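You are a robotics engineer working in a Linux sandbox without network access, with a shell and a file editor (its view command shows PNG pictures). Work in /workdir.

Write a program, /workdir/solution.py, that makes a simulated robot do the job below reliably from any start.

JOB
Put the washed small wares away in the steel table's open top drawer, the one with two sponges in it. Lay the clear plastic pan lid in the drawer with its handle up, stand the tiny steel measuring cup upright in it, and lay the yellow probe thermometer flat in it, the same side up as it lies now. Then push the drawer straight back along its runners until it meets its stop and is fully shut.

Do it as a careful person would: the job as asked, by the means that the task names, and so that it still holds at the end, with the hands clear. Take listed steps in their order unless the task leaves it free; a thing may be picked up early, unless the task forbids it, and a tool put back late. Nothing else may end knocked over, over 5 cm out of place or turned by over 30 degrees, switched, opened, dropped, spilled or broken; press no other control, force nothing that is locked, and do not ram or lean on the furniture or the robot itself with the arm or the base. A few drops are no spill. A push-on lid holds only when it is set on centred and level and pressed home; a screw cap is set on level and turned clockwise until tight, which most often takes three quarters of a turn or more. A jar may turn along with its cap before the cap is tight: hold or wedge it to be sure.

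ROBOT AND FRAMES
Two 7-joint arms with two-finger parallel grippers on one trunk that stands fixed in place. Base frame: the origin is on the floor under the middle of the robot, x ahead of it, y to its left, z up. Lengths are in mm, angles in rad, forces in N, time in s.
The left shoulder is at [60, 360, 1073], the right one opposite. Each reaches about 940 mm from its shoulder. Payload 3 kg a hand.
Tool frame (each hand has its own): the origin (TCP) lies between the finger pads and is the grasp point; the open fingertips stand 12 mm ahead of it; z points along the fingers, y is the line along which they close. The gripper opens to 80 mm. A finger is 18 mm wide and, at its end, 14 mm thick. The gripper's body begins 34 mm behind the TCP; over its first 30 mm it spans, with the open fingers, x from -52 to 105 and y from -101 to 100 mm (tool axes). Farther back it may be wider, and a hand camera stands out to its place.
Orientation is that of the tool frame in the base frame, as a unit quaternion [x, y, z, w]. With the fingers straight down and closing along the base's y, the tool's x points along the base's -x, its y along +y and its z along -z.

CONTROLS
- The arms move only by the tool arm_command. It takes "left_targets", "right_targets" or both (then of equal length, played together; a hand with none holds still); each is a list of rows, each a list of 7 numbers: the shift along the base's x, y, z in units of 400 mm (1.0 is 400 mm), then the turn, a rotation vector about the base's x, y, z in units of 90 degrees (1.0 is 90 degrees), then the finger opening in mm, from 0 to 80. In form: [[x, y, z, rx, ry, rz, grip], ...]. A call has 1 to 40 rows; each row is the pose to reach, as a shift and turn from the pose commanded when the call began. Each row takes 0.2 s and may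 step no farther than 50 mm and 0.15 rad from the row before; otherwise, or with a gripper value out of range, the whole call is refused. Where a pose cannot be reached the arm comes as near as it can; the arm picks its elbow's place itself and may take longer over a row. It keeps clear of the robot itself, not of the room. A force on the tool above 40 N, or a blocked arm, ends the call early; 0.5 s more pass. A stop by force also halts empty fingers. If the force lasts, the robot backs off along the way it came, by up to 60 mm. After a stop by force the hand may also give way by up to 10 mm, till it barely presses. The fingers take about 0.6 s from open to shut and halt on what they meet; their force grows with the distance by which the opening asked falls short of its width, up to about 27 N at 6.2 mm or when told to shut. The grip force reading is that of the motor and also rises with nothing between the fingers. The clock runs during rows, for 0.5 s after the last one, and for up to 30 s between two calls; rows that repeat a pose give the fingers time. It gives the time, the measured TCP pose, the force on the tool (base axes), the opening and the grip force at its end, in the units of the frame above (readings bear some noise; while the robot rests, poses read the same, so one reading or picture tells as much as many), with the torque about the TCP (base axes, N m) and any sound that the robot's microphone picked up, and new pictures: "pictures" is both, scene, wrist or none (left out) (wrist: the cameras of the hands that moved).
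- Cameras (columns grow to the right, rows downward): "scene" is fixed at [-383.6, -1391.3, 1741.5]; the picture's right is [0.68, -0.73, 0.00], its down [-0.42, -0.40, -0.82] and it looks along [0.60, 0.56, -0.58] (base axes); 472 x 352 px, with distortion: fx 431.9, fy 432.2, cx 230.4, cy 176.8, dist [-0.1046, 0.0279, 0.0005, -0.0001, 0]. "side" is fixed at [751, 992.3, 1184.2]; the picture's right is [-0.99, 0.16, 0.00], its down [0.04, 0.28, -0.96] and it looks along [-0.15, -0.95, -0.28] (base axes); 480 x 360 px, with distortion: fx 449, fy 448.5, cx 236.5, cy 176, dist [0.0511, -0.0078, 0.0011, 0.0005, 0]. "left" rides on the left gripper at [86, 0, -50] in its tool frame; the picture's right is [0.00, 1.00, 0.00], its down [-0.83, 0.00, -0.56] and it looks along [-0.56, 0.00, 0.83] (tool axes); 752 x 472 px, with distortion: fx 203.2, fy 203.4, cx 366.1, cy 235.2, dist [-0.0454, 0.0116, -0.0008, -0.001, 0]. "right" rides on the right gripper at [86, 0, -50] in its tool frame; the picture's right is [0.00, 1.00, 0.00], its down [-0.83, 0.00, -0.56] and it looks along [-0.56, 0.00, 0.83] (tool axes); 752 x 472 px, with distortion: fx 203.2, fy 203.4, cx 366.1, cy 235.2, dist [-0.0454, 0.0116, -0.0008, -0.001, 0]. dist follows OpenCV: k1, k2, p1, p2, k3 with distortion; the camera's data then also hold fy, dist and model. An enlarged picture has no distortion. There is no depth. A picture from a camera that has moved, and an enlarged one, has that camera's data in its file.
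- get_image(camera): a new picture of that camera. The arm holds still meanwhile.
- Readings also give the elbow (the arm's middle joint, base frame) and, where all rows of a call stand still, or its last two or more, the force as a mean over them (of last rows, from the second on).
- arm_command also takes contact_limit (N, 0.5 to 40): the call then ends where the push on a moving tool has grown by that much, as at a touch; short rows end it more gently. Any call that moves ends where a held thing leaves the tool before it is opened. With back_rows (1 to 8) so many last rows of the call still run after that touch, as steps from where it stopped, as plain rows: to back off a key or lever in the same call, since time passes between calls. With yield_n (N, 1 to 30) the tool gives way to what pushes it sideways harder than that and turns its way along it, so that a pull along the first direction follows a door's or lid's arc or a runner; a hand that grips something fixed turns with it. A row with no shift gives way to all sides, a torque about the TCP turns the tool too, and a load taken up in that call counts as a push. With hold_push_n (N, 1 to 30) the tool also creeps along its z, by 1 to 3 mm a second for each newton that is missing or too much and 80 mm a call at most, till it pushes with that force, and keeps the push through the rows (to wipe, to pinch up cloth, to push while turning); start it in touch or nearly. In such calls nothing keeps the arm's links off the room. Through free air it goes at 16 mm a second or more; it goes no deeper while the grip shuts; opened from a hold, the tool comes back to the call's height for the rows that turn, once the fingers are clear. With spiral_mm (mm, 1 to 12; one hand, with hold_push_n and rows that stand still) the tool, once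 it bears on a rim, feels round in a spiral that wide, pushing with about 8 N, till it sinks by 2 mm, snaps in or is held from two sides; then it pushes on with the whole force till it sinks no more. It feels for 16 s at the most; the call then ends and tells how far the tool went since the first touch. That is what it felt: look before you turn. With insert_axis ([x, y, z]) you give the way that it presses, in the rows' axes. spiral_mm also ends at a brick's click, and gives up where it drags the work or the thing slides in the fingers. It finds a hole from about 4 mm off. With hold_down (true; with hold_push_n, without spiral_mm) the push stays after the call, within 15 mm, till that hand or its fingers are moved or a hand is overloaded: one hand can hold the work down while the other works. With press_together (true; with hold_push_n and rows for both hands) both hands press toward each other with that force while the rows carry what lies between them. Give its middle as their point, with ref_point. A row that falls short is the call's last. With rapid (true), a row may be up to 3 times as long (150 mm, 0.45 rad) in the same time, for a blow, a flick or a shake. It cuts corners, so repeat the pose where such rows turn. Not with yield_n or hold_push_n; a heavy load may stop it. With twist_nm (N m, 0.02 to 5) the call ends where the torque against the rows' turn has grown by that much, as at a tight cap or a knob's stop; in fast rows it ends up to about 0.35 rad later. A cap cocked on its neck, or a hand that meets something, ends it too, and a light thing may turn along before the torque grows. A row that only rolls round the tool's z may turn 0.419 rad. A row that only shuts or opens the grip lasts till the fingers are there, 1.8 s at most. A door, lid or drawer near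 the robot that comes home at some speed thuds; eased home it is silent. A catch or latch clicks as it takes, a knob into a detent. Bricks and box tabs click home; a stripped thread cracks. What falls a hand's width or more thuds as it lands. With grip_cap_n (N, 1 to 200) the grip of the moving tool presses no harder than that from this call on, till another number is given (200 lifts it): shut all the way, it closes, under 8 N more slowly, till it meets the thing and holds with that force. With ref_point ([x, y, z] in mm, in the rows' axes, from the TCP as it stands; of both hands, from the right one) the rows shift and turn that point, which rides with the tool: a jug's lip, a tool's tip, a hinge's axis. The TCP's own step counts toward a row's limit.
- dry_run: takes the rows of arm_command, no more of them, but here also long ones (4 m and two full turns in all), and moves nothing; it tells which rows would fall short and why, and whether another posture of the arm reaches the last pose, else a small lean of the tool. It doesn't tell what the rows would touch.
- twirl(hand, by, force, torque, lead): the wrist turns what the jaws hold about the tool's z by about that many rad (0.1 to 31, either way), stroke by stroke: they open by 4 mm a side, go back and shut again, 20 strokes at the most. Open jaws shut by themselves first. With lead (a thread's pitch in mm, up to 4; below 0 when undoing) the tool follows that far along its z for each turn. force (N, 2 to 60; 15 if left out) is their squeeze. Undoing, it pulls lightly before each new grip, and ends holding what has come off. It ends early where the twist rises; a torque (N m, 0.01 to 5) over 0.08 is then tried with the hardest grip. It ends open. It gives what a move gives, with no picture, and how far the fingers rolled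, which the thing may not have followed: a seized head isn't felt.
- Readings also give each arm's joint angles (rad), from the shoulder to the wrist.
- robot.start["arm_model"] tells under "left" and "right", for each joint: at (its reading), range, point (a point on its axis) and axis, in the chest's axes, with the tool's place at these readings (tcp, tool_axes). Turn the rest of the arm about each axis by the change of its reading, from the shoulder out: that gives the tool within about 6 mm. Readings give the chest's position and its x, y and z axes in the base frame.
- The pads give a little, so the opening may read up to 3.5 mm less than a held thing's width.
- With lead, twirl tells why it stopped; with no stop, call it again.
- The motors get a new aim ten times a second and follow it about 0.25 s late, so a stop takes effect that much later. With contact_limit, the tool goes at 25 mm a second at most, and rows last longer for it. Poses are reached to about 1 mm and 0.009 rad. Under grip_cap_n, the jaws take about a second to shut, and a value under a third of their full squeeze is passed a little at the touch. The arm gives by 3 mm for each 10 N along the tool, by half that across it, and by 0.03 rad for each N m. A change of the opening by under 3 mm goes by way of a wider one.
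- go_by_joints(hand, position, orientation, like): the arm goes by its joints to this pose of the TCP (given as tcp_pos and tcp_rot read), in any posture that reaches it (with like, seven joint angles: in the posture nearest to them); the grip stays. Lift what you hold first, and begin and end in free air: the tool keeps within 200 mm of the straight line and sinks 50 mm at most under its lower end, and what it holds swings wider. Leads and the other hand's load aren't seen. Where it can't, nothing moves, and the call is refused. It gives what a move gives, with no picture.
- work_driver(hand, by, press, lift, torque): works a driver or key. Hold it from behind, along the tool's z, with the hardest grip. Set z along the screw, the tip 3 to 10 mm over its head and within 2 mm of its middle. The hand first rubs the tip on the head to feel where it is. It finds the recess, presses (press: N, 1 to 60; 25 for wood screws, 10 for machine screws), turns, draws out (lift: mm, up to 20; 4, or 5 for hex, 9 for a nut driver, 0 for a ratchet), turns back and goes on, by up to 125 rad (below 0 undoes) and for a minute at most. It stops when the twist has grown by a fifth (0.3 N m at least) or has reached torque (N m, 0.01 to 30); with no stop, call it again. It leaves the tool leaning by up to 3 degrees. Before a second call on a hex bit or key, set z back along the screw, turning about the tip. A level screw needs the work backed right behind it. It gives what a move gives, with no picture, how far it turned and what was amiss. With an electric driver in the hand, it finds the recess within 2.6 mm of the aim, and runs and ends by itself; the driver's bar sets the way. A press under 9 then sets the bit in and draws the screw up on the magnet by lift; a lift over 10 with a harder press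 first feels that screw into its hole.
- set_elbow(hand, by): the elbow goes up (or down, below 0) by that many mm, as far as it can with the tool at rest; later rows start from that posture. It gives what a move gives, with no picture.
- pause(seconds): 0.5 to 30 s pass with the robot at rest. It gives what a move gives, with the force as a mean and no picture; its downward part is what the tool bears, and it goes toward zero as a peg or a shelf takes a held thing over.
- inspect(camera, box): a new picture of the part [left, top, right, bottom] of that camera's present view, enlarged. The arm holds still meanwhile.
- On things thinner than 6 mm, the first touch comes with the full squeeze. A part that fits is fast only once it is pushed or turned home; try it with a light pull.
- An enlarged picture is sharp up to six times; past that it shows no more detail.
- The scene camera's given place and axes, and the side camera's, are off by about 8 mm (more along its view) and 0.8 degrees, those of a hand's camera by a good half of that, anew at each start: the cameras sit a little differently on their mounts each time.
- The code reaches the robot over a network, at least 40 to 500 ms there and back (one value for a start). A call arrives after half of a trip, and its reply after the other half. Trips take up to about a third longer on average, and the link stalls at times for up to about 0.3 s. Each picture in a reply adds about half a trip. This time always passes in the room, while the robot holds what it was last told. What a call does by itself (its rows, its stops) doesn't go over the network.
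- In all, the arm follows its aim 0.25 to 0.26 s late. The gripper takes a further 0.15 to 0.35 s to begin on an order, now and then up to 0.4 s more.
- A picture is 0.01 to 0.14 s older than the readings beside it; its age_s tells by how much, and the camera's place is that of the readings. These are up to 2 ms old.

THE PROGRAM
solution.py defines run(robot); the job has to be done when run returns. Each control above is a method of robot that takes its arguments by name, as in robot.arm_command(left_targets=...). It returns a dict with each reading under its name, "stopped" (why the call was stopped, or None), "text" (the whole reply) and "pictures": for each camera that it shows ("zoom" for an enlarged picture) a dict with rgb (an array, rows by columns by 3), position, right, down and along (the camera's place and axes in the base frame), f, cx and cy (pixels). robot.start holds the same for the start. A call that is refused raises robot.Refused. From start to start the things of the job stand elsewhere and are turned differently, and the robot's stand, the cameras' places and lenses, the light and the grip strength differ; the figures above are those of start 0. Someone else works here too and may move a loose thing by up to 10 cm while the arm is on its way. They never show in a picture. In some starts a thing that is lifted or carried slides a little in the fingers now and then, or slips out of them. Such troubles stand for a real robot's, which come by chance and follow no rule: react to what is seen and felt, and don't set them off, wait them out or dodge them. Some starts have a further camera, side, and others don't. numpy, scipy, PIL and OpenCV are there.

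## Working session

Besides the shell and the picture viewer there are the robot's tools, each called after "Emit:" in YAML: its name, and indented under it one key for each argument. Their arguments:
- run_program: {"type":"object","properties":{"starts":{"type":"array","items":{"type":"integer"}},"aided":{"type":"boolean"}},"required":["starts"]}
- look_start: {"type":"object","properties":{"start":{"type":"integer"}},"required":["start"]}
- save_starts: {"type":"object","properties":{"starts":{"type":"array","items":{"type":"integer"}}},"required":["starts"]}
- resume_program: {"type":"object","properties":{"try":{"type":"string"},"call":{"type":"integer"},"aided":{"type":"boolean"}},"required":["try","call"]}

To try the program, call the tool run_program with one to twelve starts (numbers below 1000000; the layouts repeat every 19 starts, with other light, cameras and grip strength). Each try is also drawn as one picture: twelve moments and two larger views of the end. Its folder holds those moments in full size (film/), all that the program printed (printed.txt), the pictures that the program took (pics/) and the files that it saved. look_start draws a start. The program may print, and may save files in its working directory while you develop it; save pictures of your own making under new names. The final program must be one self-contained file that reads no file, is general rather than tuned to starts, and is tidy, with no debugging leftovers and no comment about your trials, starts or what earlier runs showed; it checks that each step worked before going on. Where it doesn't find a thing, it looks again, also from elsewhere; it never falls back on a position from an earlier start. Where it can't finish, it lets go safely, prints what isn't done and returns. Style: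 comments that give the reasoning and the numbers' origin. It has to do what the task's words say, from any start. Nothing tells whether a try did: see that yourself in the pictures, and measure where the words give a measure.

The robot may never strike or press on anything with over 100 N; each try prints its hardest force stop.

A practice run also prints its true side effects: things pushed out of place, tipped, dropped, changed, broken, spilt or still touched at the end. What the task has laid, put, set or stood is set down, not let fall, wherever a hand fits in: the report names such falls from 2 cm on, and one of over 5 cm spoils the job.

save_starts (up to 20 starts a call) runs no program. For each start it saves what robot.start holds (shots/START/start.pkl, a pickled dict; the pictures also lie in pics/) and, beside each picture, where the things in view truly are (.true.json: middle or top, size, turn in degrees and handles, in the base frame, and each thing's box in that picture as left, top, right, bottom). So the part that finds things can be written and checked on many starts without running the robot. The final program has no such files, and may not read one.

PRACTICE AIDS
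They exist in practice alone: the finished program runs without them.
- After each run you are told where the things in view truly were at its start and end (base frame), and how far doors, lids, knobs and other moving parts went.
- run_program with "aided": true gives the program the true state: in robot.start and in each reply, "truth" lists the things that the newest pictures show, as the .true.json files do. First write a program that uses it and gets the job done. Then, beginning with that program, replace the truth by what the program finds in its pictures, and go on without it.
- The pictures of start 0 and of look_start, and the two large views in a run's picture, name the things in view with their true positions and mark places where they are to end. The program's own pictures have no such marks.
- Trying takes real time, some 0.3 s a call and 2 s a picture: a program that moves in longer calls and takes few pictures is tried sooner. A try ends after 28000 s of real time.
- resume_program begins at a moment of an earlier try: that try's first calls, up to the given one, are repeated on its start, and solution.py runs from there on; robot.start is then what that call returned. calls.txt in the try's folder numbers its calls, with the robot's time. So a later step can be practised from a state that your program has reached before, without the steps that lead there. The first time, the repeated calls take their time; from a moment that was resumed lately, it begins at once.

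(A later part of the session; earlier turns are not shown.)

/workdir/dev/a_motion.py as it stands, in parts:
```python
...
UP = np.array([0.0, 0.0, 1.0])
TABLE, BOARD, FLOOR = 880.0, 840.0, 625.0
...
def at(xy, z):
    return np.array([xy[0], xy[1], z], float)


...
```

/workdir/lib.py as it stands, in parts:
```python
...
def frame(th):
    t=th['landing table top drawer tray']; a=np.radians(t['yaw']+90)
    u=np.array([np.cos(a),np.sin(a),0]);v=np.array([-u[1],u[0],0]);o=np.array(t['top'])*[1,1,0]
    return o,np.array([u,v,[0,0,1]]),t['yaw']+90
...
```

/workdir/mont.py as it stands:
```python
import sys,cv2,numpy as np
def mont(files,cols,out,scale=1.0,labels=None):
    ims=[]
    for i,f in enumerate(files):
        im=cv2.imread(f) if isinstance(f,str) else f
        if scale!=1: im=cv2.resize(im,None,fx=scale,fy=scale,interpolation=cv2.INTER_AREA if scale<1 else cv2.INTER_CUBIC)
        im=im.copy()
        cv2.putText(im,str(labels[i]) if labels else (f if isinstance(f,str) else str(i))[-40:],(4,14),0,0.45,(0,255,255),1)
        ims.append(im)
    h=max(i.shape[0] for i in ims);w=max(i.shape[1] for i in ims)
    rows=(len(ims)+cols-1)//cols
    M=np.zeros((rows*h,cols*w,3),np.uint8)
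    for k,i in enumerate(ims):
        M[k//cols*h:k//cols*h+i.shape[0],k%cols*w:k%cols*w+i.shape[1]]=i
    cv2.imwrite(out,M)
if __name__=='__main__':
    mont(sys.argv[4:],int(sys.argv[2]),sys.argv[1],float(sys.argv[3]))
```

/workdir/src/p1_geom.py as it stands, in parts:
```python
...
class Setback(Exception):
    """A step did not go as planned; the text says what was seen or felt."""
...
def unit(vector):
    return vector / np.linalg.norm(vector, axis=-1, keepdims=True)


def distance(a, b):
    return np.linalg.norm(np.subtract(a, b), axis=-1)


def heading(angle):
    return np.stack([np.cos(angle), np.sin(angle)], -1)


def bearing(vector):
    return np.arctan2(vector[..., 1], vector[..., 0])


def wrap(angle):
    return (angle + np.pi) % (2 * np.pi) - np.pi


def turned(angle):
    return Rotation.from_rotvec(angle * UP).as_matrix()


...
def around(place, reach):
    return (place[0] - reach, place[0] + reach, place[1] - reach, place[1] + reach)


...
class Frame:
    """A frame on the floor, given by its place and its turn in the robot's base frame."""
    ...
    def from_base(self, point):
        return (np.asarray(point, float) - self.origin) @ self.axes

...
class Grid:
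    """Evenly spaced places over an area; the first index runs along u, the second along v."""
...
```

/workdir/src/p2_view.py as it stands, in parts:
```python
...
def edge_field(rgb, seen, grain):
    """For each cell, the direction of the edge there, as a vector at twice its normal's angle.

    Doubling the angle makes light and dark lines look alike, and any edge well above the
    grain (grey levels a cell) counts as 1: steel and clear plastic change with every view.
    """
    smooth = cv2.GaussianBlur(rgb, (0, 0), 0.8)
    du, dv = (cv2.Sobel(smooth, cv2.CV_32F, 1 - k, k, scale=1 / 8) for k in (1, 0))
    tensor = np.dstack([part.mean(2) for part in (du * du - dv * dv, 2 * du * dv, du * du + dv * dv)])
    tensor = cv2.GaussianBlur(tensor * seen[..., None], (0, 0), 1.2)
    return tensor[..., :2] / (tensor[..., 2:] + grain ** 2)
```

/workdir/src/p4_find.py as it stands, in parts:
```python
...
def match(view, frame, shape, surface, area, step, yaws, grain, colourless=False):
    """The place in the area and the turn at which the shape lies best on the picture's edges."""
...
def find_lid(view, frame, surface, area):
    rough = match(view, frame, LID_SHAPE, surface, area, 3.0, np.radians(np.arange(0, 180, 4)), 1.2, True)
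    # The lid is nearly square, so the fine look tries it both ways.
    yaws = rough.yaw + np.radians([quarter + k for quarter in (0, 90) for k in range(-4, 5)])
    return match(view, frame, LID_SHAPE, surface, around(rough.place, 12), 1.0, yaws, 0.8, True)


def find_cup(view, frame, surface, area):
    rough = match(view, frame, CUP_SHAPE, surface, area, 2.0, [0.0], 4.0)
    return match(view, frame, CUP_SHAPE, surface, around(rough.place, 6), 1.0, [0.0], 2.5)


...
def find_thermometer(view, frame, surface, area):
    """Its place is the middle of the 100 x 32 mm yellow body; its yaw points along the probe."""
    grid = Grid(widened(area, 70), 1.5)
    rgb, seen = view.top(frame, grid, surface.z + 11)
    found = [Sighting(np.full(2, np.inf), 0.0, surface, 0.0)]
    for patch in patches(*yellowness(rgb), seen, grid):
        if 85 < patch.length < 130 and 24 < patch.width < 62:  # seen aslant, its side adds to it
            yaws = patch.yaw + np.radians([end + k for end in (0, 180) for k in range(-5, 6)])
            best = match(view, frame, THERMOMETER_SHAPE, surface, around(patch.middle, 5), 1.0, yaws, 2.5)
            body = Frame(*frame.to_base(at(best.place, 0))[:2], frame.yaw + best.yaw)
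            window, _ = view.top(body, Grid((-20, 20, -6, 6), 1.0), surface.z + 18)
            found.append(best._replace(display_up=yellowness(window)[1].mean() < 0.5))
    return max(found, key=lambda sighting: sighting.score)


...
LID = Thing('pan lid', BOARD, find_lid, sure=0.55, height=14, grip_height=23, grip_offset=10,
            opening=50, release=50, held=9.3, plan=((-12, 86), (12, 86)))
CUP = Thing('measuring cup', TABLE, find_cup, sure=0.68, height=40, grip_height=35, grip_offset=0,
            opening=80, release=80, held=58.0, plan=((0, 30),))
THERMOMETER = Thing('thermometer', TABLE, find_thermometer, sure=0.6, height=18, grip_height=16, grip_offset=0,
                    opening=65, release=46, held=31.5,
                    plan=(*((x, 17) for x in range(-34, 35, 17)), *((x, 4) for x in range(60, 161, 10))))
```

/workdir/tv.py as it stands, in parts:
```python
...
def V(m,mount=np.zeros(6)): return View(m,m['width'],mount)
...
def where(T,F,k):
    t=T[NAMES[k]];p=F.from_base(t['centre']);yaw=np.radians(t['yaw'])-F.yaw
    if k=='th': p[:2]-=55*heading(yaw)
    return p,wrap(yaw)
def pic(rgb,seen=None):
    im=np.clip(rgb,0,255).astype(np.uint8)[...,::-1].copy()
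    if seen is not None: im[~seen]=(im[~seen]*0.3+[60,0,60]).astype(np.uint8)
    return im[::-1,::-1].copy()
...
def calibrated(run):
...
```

```bash
cd /workdir && sed -i "s/find_thermometer, sure=0.5,/find_thermometer, sure=0.6,/" src/p4_find.py && cat > src/p5_arm.py <<'EOF'


# ---------------------------------------------------------------- the arms

# From the robot's arm model: the links' lengths, the wrist's place behind and beside the TCP,
# and the angles by which the cranked links stand off their joints' axes.
UPPER_ARM, FOREARM, TOOL_LENGTH, WRIST_OFFSET = 326.6, 392.8, 207.0, 88.0
UPPER_CRANK, FOREARM_CRANK = 0.255, 0.212
MAX_ROLL = 2.55    # the last joint turns 2.86 rad each way from its middle
UPRIGHT = np.zeros(2)


def tool_axes(yaw, lean=UPRIGHT):
    """The tool's axes: fingers down, camera toward yaw, then the fingers swung toward lean (rad)."""
    c, s = heading(yaw)
    return Rotation.from_rotvec([lean[1], -lean[0], 0]).as_matrix() @ [[c, s, 0], [s, -c, 0], [0, 0, -1]]


def yaw_and_lean(axes):
    z = axes[:, 2]
    lean = heading(bearing(z)) * np.arccos(np.clip(-z[2], -1, 1))
    return bearing(Rotation.from_rotvec([-lean[1], lean[0], 0]).apply(axes[:, 0])), lean


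def corner_angles(span):
    """The angles at the shoulder and at the wrist in the triangle that the arm forms."""
    cosines = [(a * a + span ** 2 - b * b) / (2 * a * span) for a, b in ((UPPER_ARM, FOREARM), (FOREARM, UPPER_ARM))]
    return np.arccos(np.clip(cosines, -1, 1))


class Arm:
    """One arm, moved and read in the room frame."""

    def __init__(self, robot, side):
        self.robot, self.side = robot, side
        self.sign = 1 if side == 'right' else -1  # the left arm mirrors the right
        self.frame = Frame()
        self.reading = robot.start
        self.opening = 80.0
        self.held = None

    def read(self, name):
        return np.array(self.reading[f'{self.side}_{name}'], float)

    @property
    def shoulder(self):
        return self.frame.from_base([60, -360 * self.sign, 1073])

    @property
    def tcp(self):
        return self.frame.from_base(self.read('tcp_pos'))

    @property
    def axes(self):
        return self.frame.axes.T @ Rotation.from_quat(self.read('tcp_rot')).as_matrix()

    def outward(self, point):
        return bearing(np.asarray(point)[..., :2] - self.shoulder[:2])

    def roll(self, point, yaw):
        """How far the last joint stands from its middle with the camera toward yaw."""
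        return wrap(yaw - self.outward(point) - np.pi - self.sign * np.pi / 4)

    def wrist(self, point, axes):
        """The wrist's place, and the direction in which the tool stands out beside it."""
        z, reach = axes[:, 2], point - self.shoulder
        beside = unit(reach - (reach @ z)[..., None] * z)
        return point - TOOL_LENGTH * z - WRIST_OFFSET * beside, beside

    def slack(self, point, axes):
        """By how much the arm is short of full stretch in this pose."""
        return UPPER_ARM + FOREARM - distance(self.wrist(point, axes)[0], self.shoulder)

    def within_reach(self, point, axes):
        inward = at(-heading(self.outward(point)), 0)
        while self.slack(point, axes) < 2 and distance(point[:2], self.shoulder[:2]) > 300:
            point = point + inward
        return point

    def path(self, start, point, yaw, lean, step, turn_step):
        """Poses from start on, evenly spaced and in reach; the hand turns the way its joint allows."""
        point0, (yaw0, lean0) = start[0], yaw_and_lean(start[1])
        point, lean = np.asarray(point, float), lean0 if lean is None else np.asarray(lean)
        turn = 0.0 if yaw is None else (wrap(self.outward(point) - self.outward(point0))
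                                        + self.roll(point, yaw) - self.roll(point0, yaw0))
        count = int(max(distance(point, point0) / step, np.hypot(turn, distance(lean, lean0)) / turn_step)) + 1
        poses = []
        for part in np.arange(1, count + 1) / count:
            axes = tool_axes(yaw0 + part * turn, lean0 + part * (lean - lean0))
            poses.append((self.within_reach(point0 + part * (point - point0), axes), axes))
        return poses

    def rows(self, start, poses):
        turns = [Rotation.from_matrix(axes @ start[1].T).as_rotvec() for _, axes in poses]
        return {f'{self.side}_targets': [
            [*(self.frame.axes @ (point - start[0]) / 400), *(self.frame.axes @ turn / (np.pi / 2)), self.opening]
            for (point, _), turn in zip(poses, turns)]}

    def check_hold(self):
        thing = self.held
        if thing and abs(self.read('width') - thing.held) > 5:  # the pads give by up to 3.5 mm
            self.held = None
            raise Setback(f'the {thing.name} is not between the fingers')

    def move(self, point, yaw=None, lean=None, step=40.0, feel=None):
        """Go to a pose by `step` mm a row. With `feel` (N), stop at a touch and return True."""
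        start = (self.tcp, self.axes)
        poses = [start] + self.path(start, point, yaw, lean, step, 0.13)
        rows_per_call = 22 if yaw is not None else 40  # a call must turn by less than half a turn
        for first in range(0, len(poses) - 1, rows_per_call):
            rows = self.rows(poses[first], poses[first + 1:first + 1 + rows_per_call])
            self.reading = self.robot.arm_command(**rows, **({'contact_limit': feel} if feel else {}))
            self.check_hold()
            if self.reading['stopped']:
                if feel:
                    return True
                raise Setback(f'the {self.side} arm was stopped: {self.reading["stopped"]}')
        if distance(self.tcp, poses[-1][0]) > 12:
            raise Setback(f'the {self.side} arm fell short of its aim')
        return False

    def shift(self, by, **options):
        return self.move(self.tcp + by, **options)

    def would_reach(self, stages):
        poses = [(self.tcp, self.axes)]
        for stage in stages:
            poses += self.path(poses[-1], *stage, 150.0, 0.4)
        return 'short' not in self.robot.dry_run(**self.rows(poses[0], poses[1:]))['text']

    def fingers(self, opening):
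        self.opening, self.held = float(opening), None
        here = (self.tcp, self.axes)
        self.reading = self.robot.arm_command(**self.rows(here, [here] * 3))

    def grip(self, thing):
        self.fingers(0)
        self.held = thing
        self.check_hold()

    def rise(self):
        if self.tcp[2] < TRAVEL_Z - 10:
            self.move(at(self.tcp, TRAVEL_Z))

    def right_elbow(self):
        """With the tool upright: bring the elbow back over the line from shoulder to hand.

        The arm picks its own elbow and lets it drift aside, where the forearm would meet the
        drawer's walls and the reach worked out here would not hold.
        """
        outward = self.outward(self.tcp)
        aside = (self.frame.from_base(self.read('elbow')) - self.shoulder)[:2] @ heading(outward + np.pi / 2)
        if abs(aside) < 35:
            return
        reach = self.wrist(self.tcp, self.axes)[0] - self.shoulder
        at_shoulder, at_wrist = corner_angles(np.linalg.norm(reach))
        from_vertical = np.arccos(unit(reach)[2])
        upper, fore = from_vertical - at_shoulder - UPPER_CRANK, from_vertical + at_wrist + FOREARM_CRANK
        last = -self.sign * self.roll(self.tcp, yaw_and_lean(self.axes)[0]) - np.pi / 4
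        joints = [self.sign * wrap(outward + self.frame.yaw), upper, 0, fore - upper, 0, np.pi - fore, last]
        try:
            self.reading = self.robot.go_by_joints(hand=self.side, position=self.read('tcp_pos').tolist(),
                                                   orientation=self.read('tcp_rot').tolist(), like=list(map(float, joints)))
        except self.robot.Refused:
            return  # the present posture reaches the pose, and the moves that follow stop at a touch
        self.check_hold()

    def park(self):
        """Before its own shoulder and above everything nearby, out of the other arm's way."""
        self.move(self.frame.from_base([400, -430 * self.sign, 1180]), np.pi - self.frame.yaw, UPRIGHT)
        self.right_elbow()
EOF
sed -i 's/right_elbow/straighten_elbow/g' src/p5_arm.py
cat > src/p6_room.py <<'EOF'


# ---------------------------------------------------------------- room to move

# The hand as balls (x, y, z, radius in the tool frame): body, box, camera, handles, flange.
HAND_BALLS = np.array(
    [(x, y, z, 10) for x in (-22, 22) for y in (-92, -46, 0, 46, 92) for z in (-44, -90)]
    + [(-45, y, z, 8) for y in (-10, 10) for z in (-46, -72)] + [(88, 0, -65, 22)]
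    + [(x, y, -125, 22) for x in (-20, 20) for y in (-68, 68)]
    + [(0, 0, z, 46) for z in range(-130, -260, -20)], float)
FINGER_BALLS = ((7, 3, 9), (12, -12, 10), (18, -26, 11))  # outside the pad, z, radius
# The wrist's fork and the forearm: to the arm's left, back along the forearm, radius.
WRIST_BALLS = np.array([(-10, 0, 50), (20, 0, 52), (50, 0, 52), (75, 0, 52), (95, 0, 37), (90, 40, 40),
                        (90, 80, 35), (85, 120, 35), (80, 160, 35), (0, 220, 58), (0, 300, 58)], float)

Block = namedtuple('Block', 'place yaw half_sides rounding bottom top')


def box(u0, u1, v0, v1, bottom, top):
    return Block(((u0 + u1) / 2, (v0 + v1) / 2), 0.0, ((u1 - u0) / 2, (v1 - v0) / 2), 0, bottom, top)


def blocks_of(thing, place, yaw, surface):
    top = surface.z + thing.height
    if thing is LID:
        return [Block(place, yaw, (88, 81), 20, surface.z, top), Block(place, yaw, (28, 5), 0, surface.z, top + 10)]
    return [Block(place + x * heading(yaw), 0.0, (r, r), r, surface.z, top) for x, r in thing.plan]


OVERHANG = [box(0, 900, -292, 1500, 840, TABLE_Z), box(22, 900, -292, 300, 800, 840)]
SURROUNDINGS = [box(100, 700, -440, -400, 840, 890), box(100, 135, -1500, -400, 840, 890),  # the drainboard's rim
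                box(489, 800, -500, -305, 1095, 1335),                                     # a hanging bin
                box(540, 800, -292, 150, TABLE_Z, 1040)]                                   # two pails


def drawer_walls(drawn_out):
    front = 22 - drawn_out
    return [box(front, 225, 247, 256, 600, WALL_TOP), box(front, 225, -256, -247, 600, WALL_TOP),
            box(front, front + 7, -256, 256, 600, WALL_TOP), box(front - 18, front, -280, 280, 600, PANEL_TOP)]


def arm_balls(arm, points, axes, opening):
    """The balls (middles for each TCP in points, radii) that cover the right hand and forearm."""
    fingers = [(0, side * (opening / 2 + y), z, r) for side in (-1, 1) for y, z, r in FINGER_BALLS]
    hand = np.vstack([HAND_BALLS, fingers])
    wrist, beside = arm.wrist(points, axes)
    back = unit(arm.shoulder - wrist)
    rise = corner_angles(distance(arm.shoulder, wrist))[1][:, None] + FOREARM_CRANK
    forearm = back * np.cos(rise) + unit(UP - back[:, 2:] * back) * np.sin(rise)
    links = wrist[:, None] + WRIST_BALLS[:, :2] @ np.stack([np.cross(beside, axes[:, 2]), forearm], 1)
    return np.hstack([points[:, None] + hand[:, :3] @ axes.T, links]), np.hstack([hand[:, 3], WRIST_BALLS[:, 2]])


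def thing_balls(thing, places, yaw, surface):
    along, radii = np.transpose(thing.plan)
    return at(places[:, None] + np.outer(along, heading(yaw)), surface.z + 5), radii


def clearance(middles, radii, blocks):
    """For each set of balls, the smallest gap to any of the blocks."""
    least = np.full(middles.shape[:-2], np.inf)
    for block in blocks:
        local = abs((middles[..., :2] - block.place) @ turned(block.yaw)[:2, :2])
        aside = np.linalg.norm(np.maximum(local - block.half_sides + block.rounding, 0), axis=-1) - block.rounding
        above = np.maximum(block.bottom - middles[..., 2], middles[..., 2] - block.top)
        least = np.minimum(least, (np.hypot(np.maximum(aside, 0), np.maximum(above, 0)) - radii).min(-1))
    return least


def way_down(middles, radii, blocks):
    """The smallest gap at the end of a way straight down, or to the table's edge on that way."""
    passing = [clearance(middles + lift * UP, radii, OVERHANG) for lift in (60, 120, 170, 215)]
    return np.min([clearance(middles, radii, blocks), *passing], 0)


Spot = namedtuple('Spot', 'room tcp yaw middles radii')


def drawer_spots(arm, thing, turn, blocks):
    """Where the hand can set the thing down in the drawer, roomiest first.

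    turn is the thing's yaw less the hand's. A mm of the arm's slack is worth 2.5 mm of gap,
    since an arm near full stretch only has to get there, not to keep off anything.
    """
    points = at(Grid((-230, -50, -200, 200), 7).places.reshape(-1, 2), DRAWER_Z + thing.grip_height)
    spots = []
    for yaw in np.radians(np.arange(0, 360, 90 if thing is CUP else 30)):
        axes = tool_axes(yaw)
        tcps = points[(arm.slack(points, axes) > 4) & (abs(arm.roll(points, yaw)) < MAX_ROLL)]
        parts = arm_balls(arm, tcps, axes, thing.release), thing_balls(thing, tcps[:, :2], yaw + turn, DRAWER)
        middles, radii = (np.hstack(both) for both in zip(*parts))
        room = np.minimum(way_down(middles, radii, blocks), 2.5 * arm.slack(tcps, axes))
        spots += [Spot(room[k], tcps[k], yaw, middles[k], radii) for k in np.flatnonzero(room > 2)]
    if not spots:
        raise Setback(f'there is no room for the {thing.name} where the hand can go')
    return sorted(spots, key=lambda spot: -spot.room)


def cup_spot(arm, blocks):
    """The spot for the cup that also leaves the most room for the thermometer."""
    later = drawer_spots(arm, THERMOMETER, 0.0, blocks)[:800:5]
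    rooms, middles = np.array([spot.room for spot in later]), np.array([spot.middles for spot in later])

    def room_for_both(spot):
        gaps = clearance(middles, later[0].radii, blocks_of(CUP, spot.tcp[:2], 0.0, DRAWER))
        return min(spot.room, np.minimum(rooms, gaps).max())

    return max(drawer_spots(arm, CUP, 0.0, blocks)[:1500:3], key=room_for_both)
EOF
cat > t18.py <<'EOF'
from tv import *
import time
class R: start={}
SH=dict(A=(-282,-520,-45),B=(-283,-720,-45),C=(-283,-619,-45),D=(-333,-670,-45),E=(-282,-670,-45),F=(-333,-619,-45),G=(-233,-869,-45),H=(-520,-468,0),I=(-520,-367,0))
def arm_for(k,side='right'):
    u,v,y=SH[k];a=Arm(R,side);y=np.radians(y);o=np.array([60,-360,0])-turned(y)@[u,v,0];a.frame=Frame(o[0],o[1],y);return a
SP=[Block((-170,v),0.,(50,31),0,625,657) for v in (73,173)]
if __name__=='__main__':
  for k in SH:
    a=arm_for(k)
    for lid in ((35,-122),(-56,-122)):
        B=OVERHANG+drawer_walls(330)+SP+blocks_of(LID,np.array(lid),0.,DRAWER);t=time.time()
        try:
            c=cup_spot(a,B);B+=blocks_of(CUP,c.tcp[:2],0,DRAWER)
            print(k,lid[0],'cup',round(c.room),c.tcp[:2],round(np.degrees(c.yaw)),end=' ')
            for turn in (0,np.pi):
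                s=drawer_spots(a,THERMOMETER,turn,B)[0];print('| th',round(s.room),s.tcp[:2],round(np.degrees(s.yaw)),end=' ')
        except Setback as e: print(k,lid[0],e,end='')
        print(round(time.time()-t,1))
EOF
python3 t18.py
```

```text
A 35 cup 23 [-153.  -11.] 270 | th 23 [-132. -109.] 60 | th 23 [-132. -109.] 240 3.6
A -56 cup 18 [-76. 122.] 180 | th 10 [-97.  10.] 180 | th 6 [-153.  -11.] 60 3.3
B 35 cup 26 [-83.  -4.] 180 | th 26 [-132. -102.] 210 | th 26 [-132. -102.] 30 2.0
B -56 cup 12 [-174.  -25.] 90 | th 8 [-76.  17.] 180 | th 3 [-104.   10.] 240 1.9
C 35 cup 23 [-76.  10.] 180 | th 26 [-132. -102.] 210 | th 26 [-132. -102.] 30 3.0
C -56 cup 18 [-76. 122.] 180 | th 10 [-97.  10.] 180 | th 7 [-160.  -11.] 60 2.6
D 35 cup 23 [-76.   3.] 180 | th 26 [-132.  -88.] 210 | th 26 [-125. -109.] 30 2.2
D -56 cup 8 [-174.  -25.] 270 | th 9 [-62.  24.] 180 | th 3 [-104.   10.] 240 2.0
E 35 cup 23 [-76.  10.] 180 | th 26 [-132. -102.] 210 | th 26 [-132. -102.] 30 2.4
E -56 cup 11 [-174.  -25.] 180 | th 9 [-62.  24.] 180 | th 3 [-104.   10.] 240 2.2
F 35 cup 23 [-76.   3.] 180 | th 26 [-125. -109.] 210 | th 26 [-125. -109.] 30 3.0
F -56 cup 16 [-69. 101.] 180 | th 10 [-97.  10.] 180 | th 6 [-153.  -11.] 60 3.0
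G 35 cup 11 [-181. -179.] 90 | th 14 [-118. -116.] 180 | th 12 [-125. -116.] 0 0.9
G -56 there is no room for the thermometer where the hand can go0.3
H 35 cup 23 [-76.  10.] 180 | th 20 [-125.  -74.] 210 | th 20 [-125.  -74.] 30 3.8
H -56 cup 16 [-76. 129.] 180 | th 11 [-76.  10.] 180 | th 2 [-146.   -4.] 30 3.4
I 35 cup 26 [-83.  -4.] 180 | th 22 [-125. -144.] 120 | th 21 [-125. -123.] 30 3.5
I -56 cup 16 [-76. 129.] 180 | th 11 [-76.  10.] 180 | th 2 [-139.   -4.] 30 3.4
```

```bash
cd /workdir && python3 -c "
from mont import mont
mont(['runs/007_start5/view_010_right.png','runs/009_start15/view_010_right.png','runs/009_start15/view_024_right.png','runs/009_start11/view_020_right.png'],2,'v/a.png',0.7)"
```

```text
(no output)
```

View /workdir/v/a.png

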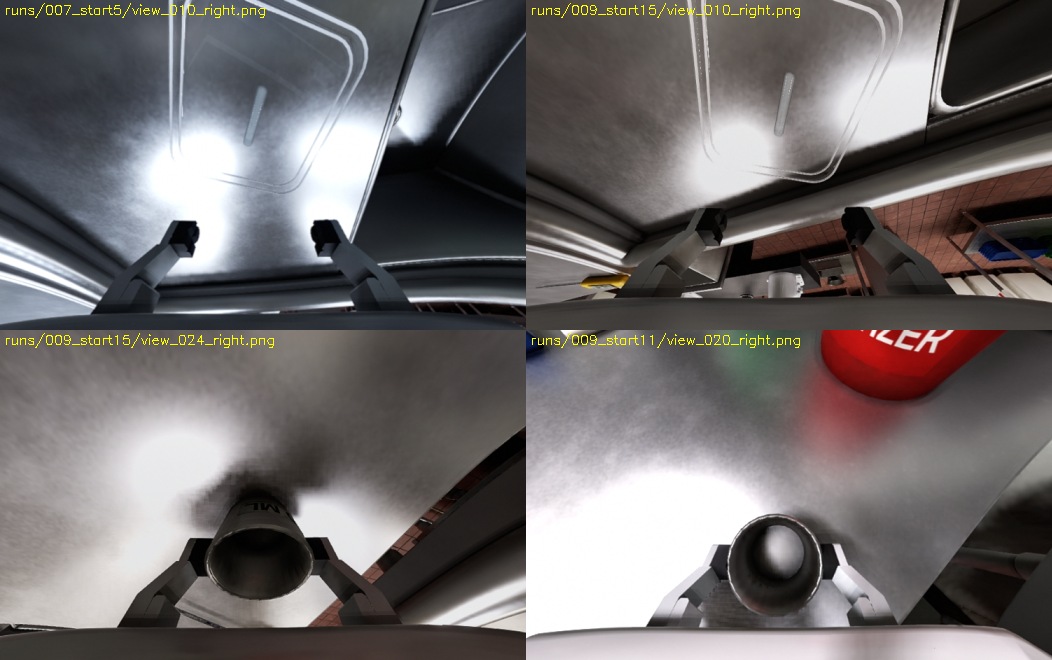

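```bash
cd /workdir && cat > t19.py <<'EOF'
from tv import *
ims=[]
for run in ('007_start5','009_start15'):
    ms,F,e=calibrated(run);m=ms[10];v=V(m,e);p,y=where(m['truth'],F,'lid')
    for step in (3.,1.):
        s=match(v,F,LID_SHAPE,BOARD,around(p,10),step,y+np.radians(np.arange(-4,5)),1.2,True);print(step,s.place-p[:2],s.score)
    s=find_lid(v,F,BOARD,BOARD.area);print(p,s.place,s.score)
    rgb,seen=v.top(F,Grid(around(p,200),1.),854);ims.append(pic(rgb,seen))
    f=edge_field(*v.top(F,Grid(around(p,200),3.),854),1.2);ims.append(cv2.resize(pic(np.dstack([f[...,0]*127+128,f[...,1]*127+128,f[...,0]*0+128])),None,fx=3,fy=3))
mont(ims,4,'v/a.png',0.9)
EOF
python3 t19.py
```

```text
3.0 [-1. -1.] 0.39039478
1.0 [-2.  1.] 0.721282
[ 564.18754498 -806.03771265  852.        ] [ 467. -860.] 0.310587
3.0 [-4. -1.] 0.3722315
1.0 [-3.  0.] 0.60379124
[ 259.64592294 -799.08221061  852.        ] [ 175. -695.] 0.40955234
```

View /workdir/v/a.png

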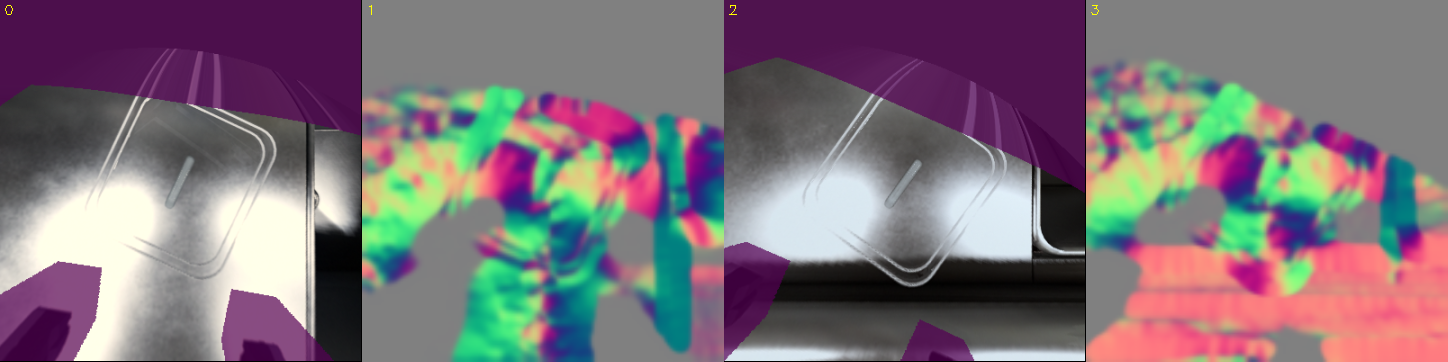

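```bash
cd /workdir && python3 - <<'EOF'
s=open('src/p2_view.py').read()
s=s.replace("""    grain (grey levels a cell) counts as 1: steel and clear plastic change with every view.
    \"\"\"
    smooth = cv2.GaussianBlur(rgb, (0, 0), 0.8)
    du, dv = (cv2.Sobel(smooth, cv2.CV_32F, 1 - k, k, scale=1 / 8) for k in (1, 0))
""","""    grain (grey levels a cell) counts as 1: steel and clear plastic change with every view.
    The lamps' glare is smooth, and is taken out as what a wider blur leaves.
    \"\"\"
    detail = cv2.GaussianBlur(rgb, (0, 0), 0.8) - cv2.GaussianBlur(rgb, (0, 0), 2.5)
    du, dv = (cv2.Sobel(detail, cv2.CV_32F, 1 - k, k, scale=1 / 8) for k in (1, 0))
""")
open('src/p2_view.py','w').write(s)
s=open('src/p4_find.py').read()
s=s.replace("area, 3.0, np.radians(np.arange(0, 180, 4)), 1.2, True)","area, 2.0, np.radians(np.arange(0, 180, 4)), 0.8, True)")
s=s.replace("around(rough.place, 12), 1.0, yaws, 0.8, True)","around(rough.place, 12), 1.0, yaws, 0.5, True)")
s=s.replace("area, 2.0, [0.0], 4.0)","area, 2.0, [0.0], 2.5)").replace("6), 1.0, [0.0], 2.5)","6), 1.0, [0.0], 1.5)").replace("1.0, yaws, 2.5)","1.0, yaws, 1.5)")
open('src/p4_find.py','w').write(s)
EOF
(python3 t17.py lid 007_start5 009_start11 009_start15 009_start16 > v/o1.txt &  python3 t17.py cup,th 007_start5 009_start11 009_start15 009_start16 > v/o2.txt; wait); cat v/o1.txt v/o2.txt
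```

```text
lid 007_start5 9:84:0.90(4,-2,1) 10:84:0.78(-3,2,0) 11:84:0.76(-4,2,-1) 12:84:0.93(0,0,0) 13:84:0.72(0,-1,0) 16:62:0.73(0,-2,-1) 17:62:0.69(-1,-1,0) 18:62:0.80(2,-0,-1) 26:62:0.18(-129,172,-1) 27:62:0.53(-2,-5,-1) 28:62:0.77(0,-2,0) 34:62:0.86(-1,-0,0) 35:62:0.53(2,-0,0) 36:62:0.65(-5,-0,0) 37:62:0.64(3,1,-2) | neg [(0.23, 30, 880), (0.3, 6, 625), (0.37, 9, 625)]
lid 009_start11 9:84:0.78(-1,-1,1) 10:84:0.66(0,1,0) 11:84:0.57(-2,1,1) 15:62:0.71(-1,1,0) 16:62:0.75(5,1,0) 17:62:0.88(-4,1,0) | neg [(0.34, 30, 880), (0.34, 33, 880), (0.39, 6, 625)]
lid 009_start15 9:84:0.67(-4,1,0) 10:84:0.69(-4,1,-1) 11:84:0.64(-4,1,0) 12:84:0.73(-7,0,-2) 13:84:0.62(-7,-1,-1) 14:84:0.93(5,-2,-1) 15:84:0.70(7,-2,-1) 19:62:0.72(1,-1,0) 20:62:0.69(8,-3,0) 21:62:0.91(-2,-4,-1) 29:62:0.56(-3,-7,-2) 32:62:0.91(-5,-5,-1) 40:62:0.58(-5,-6,-3) | neg [(0.24, 21, 880), (0.26, 27, 880), (0.37, 33, 880)]
lid 009_start16 9:84:0.91(-2,2,-0) 10:84:0.80(-0,1,-0) 11:84:0.64(-0,1,-0) 13:62:0.78(-0,-2,-2) 14:62:0.55(-3,2,-0) 15:62:0.63(-1,1,-0) 16:62:0.81(1,0,-1) 17:62:0.79(3,-2,-0) 21:62:0.92(-1,0,-0) 23:62:0.64(3,-2,-1) 24:62:0.80(-0,-2,-1) 30:62:0.90(3,-1,-1) 32:62:0.63(2,-2,1) 33:62:0.88(2,-2,1) 34:62:0.78(3,-3,1) | neg [(0.26, 24, 880), (0.35, 9, 625), (0.37, 6, 625)]
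cup 007_start5 8:88:0.72(2,-0) 19:88:0.88(1,-1) 20:88:0.88(-1,-0) 21:88:0.44(-27,207) 22:88:0.88(-1,-2) 23:88:0.78(3,1) 24:88:0.69(5,3) 27:62:0.85(-2,-3) 28:62:0.78(-4,2) 34:62:0.87(-1,1) 35:62:0.92(-5,5) 36:62:0.88(-1,-1) 37:62:0.85(-1,-1) | neg [(0.4, 18, 625), (0.42, 12, 840), (0.56, 33, 880)]
cup 009_start11 8:88:0.71(4,2) 18:88:0.87(1,-2) 19:88:0.89(-3,2) 20:88:0.45(-3,4) | neg [(0.41, 15, 625), (0.48, 9, 840), (0.58, 21, 625)]
cup 009_start15 8:88:0.80(-7,-3) 22:88:0.83(-4,3) 23:88:0.85(-2,-2) 24:88:0.47(-7,-6) 25:88:0.86(-3,-7) 26:88:0.79(5,0) 27:88:0.71(8,1) 30:62:0.51(9,1) 31:62:0.76(5,-1) 32:62:0.74(3,2) 36:62:0.85(-5,-2) 37:62:0.37(-4,-3) 38:62:0.35(2,-78) 39:62:0.83(1,-0) 40:62:0.83(-2,3) | neg [(0.39, 21, 625), (0.41, 12, 840), (0.43, 18, 625)]
cup 009_start16 4:88:0.54(8,-0) 5:88:0.62(7,3) 8:88:0.83(-5,-0) 18:88:0.83(2,4) 19:88:0.83(2,4) 22:62:0.58(5,0) 23:62:0.81(2,0) 24:62:0.78(-4,1) 30:62:0.34(154,80) 33:62:0.58(1,-1) 34:62:0.74(-2,-3) | neg [(0.37, 18, 625), (0.39, 9, 840), (0.44, 27, 880)]
th 007_start5 8:88:0.85(-3,-1,1) 22:88:0.87(-4,0,0) 23:88:0.77(-0,3,0) 29:88:0.92(-1,-2,0) 30:88:0.95(0,-2,0) 31:88:0.91(0,1,0) 32:88:0.86(-2,3,0) | neg [(0.0, 27, 840), (0.0, 30, 625), (0.0, 30, 840)]
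th 009_start11 4:88:0.40(10,6,-3) 5:88:0.58(3,4,-4) 7:88:0.83(2,1,-1) 8:88:0.85(-1,-1,2) 17:88:0.22(8,5,-5) 18:88:0.50(-3,-1,2) 21:88:0.81(-2,-2,2) | neg [(0.0, 30, 840), (0.0, 33, 625), (0.0, 33, 840)]
th 009_start15 4:88:0.24(5,-13,1) 5:88:0.35(7,-8,176) 7:88:0.48(1,-10,1) 22:88:0.83(-6,2,1) 25:88:0.83(-9,-2,-2) 32:88:0.00(inf,inf,-71 DOWN) 33:88:0.90(-0,2,-0) 34:88:0.83(3,7,0) 38:62:0.82(-6,-5,-2) 39:62:0.93(-2,-2,-3) 40:62:0.95(1,-1,-1) | neg [(0.0, 39, 840), (0.0, 39, 880), (0.05, 27, 625)]
th 009_start16 8:88:0.84(0,1,-3) 18:88:0.31(2,4,-0) 19:88:0.22(7,7,0) 20:88:0.00(inf,inf,39 DOWN) 25:88:0.64(-2,2,3) 26:88:0.64(-2,0,0) 27:88:0.88(-3,4,-1) 28:88:0.81(-2,1,-2) 32:62:0.00(inf,inf,151 DOWN) 33:62:0.91(-1,1,-1) 34:62:0.92(-1,-0,-1) | neg [(0.0, 27, 840), (0.0, 33, 840), (0.0, 33, 880)]
```

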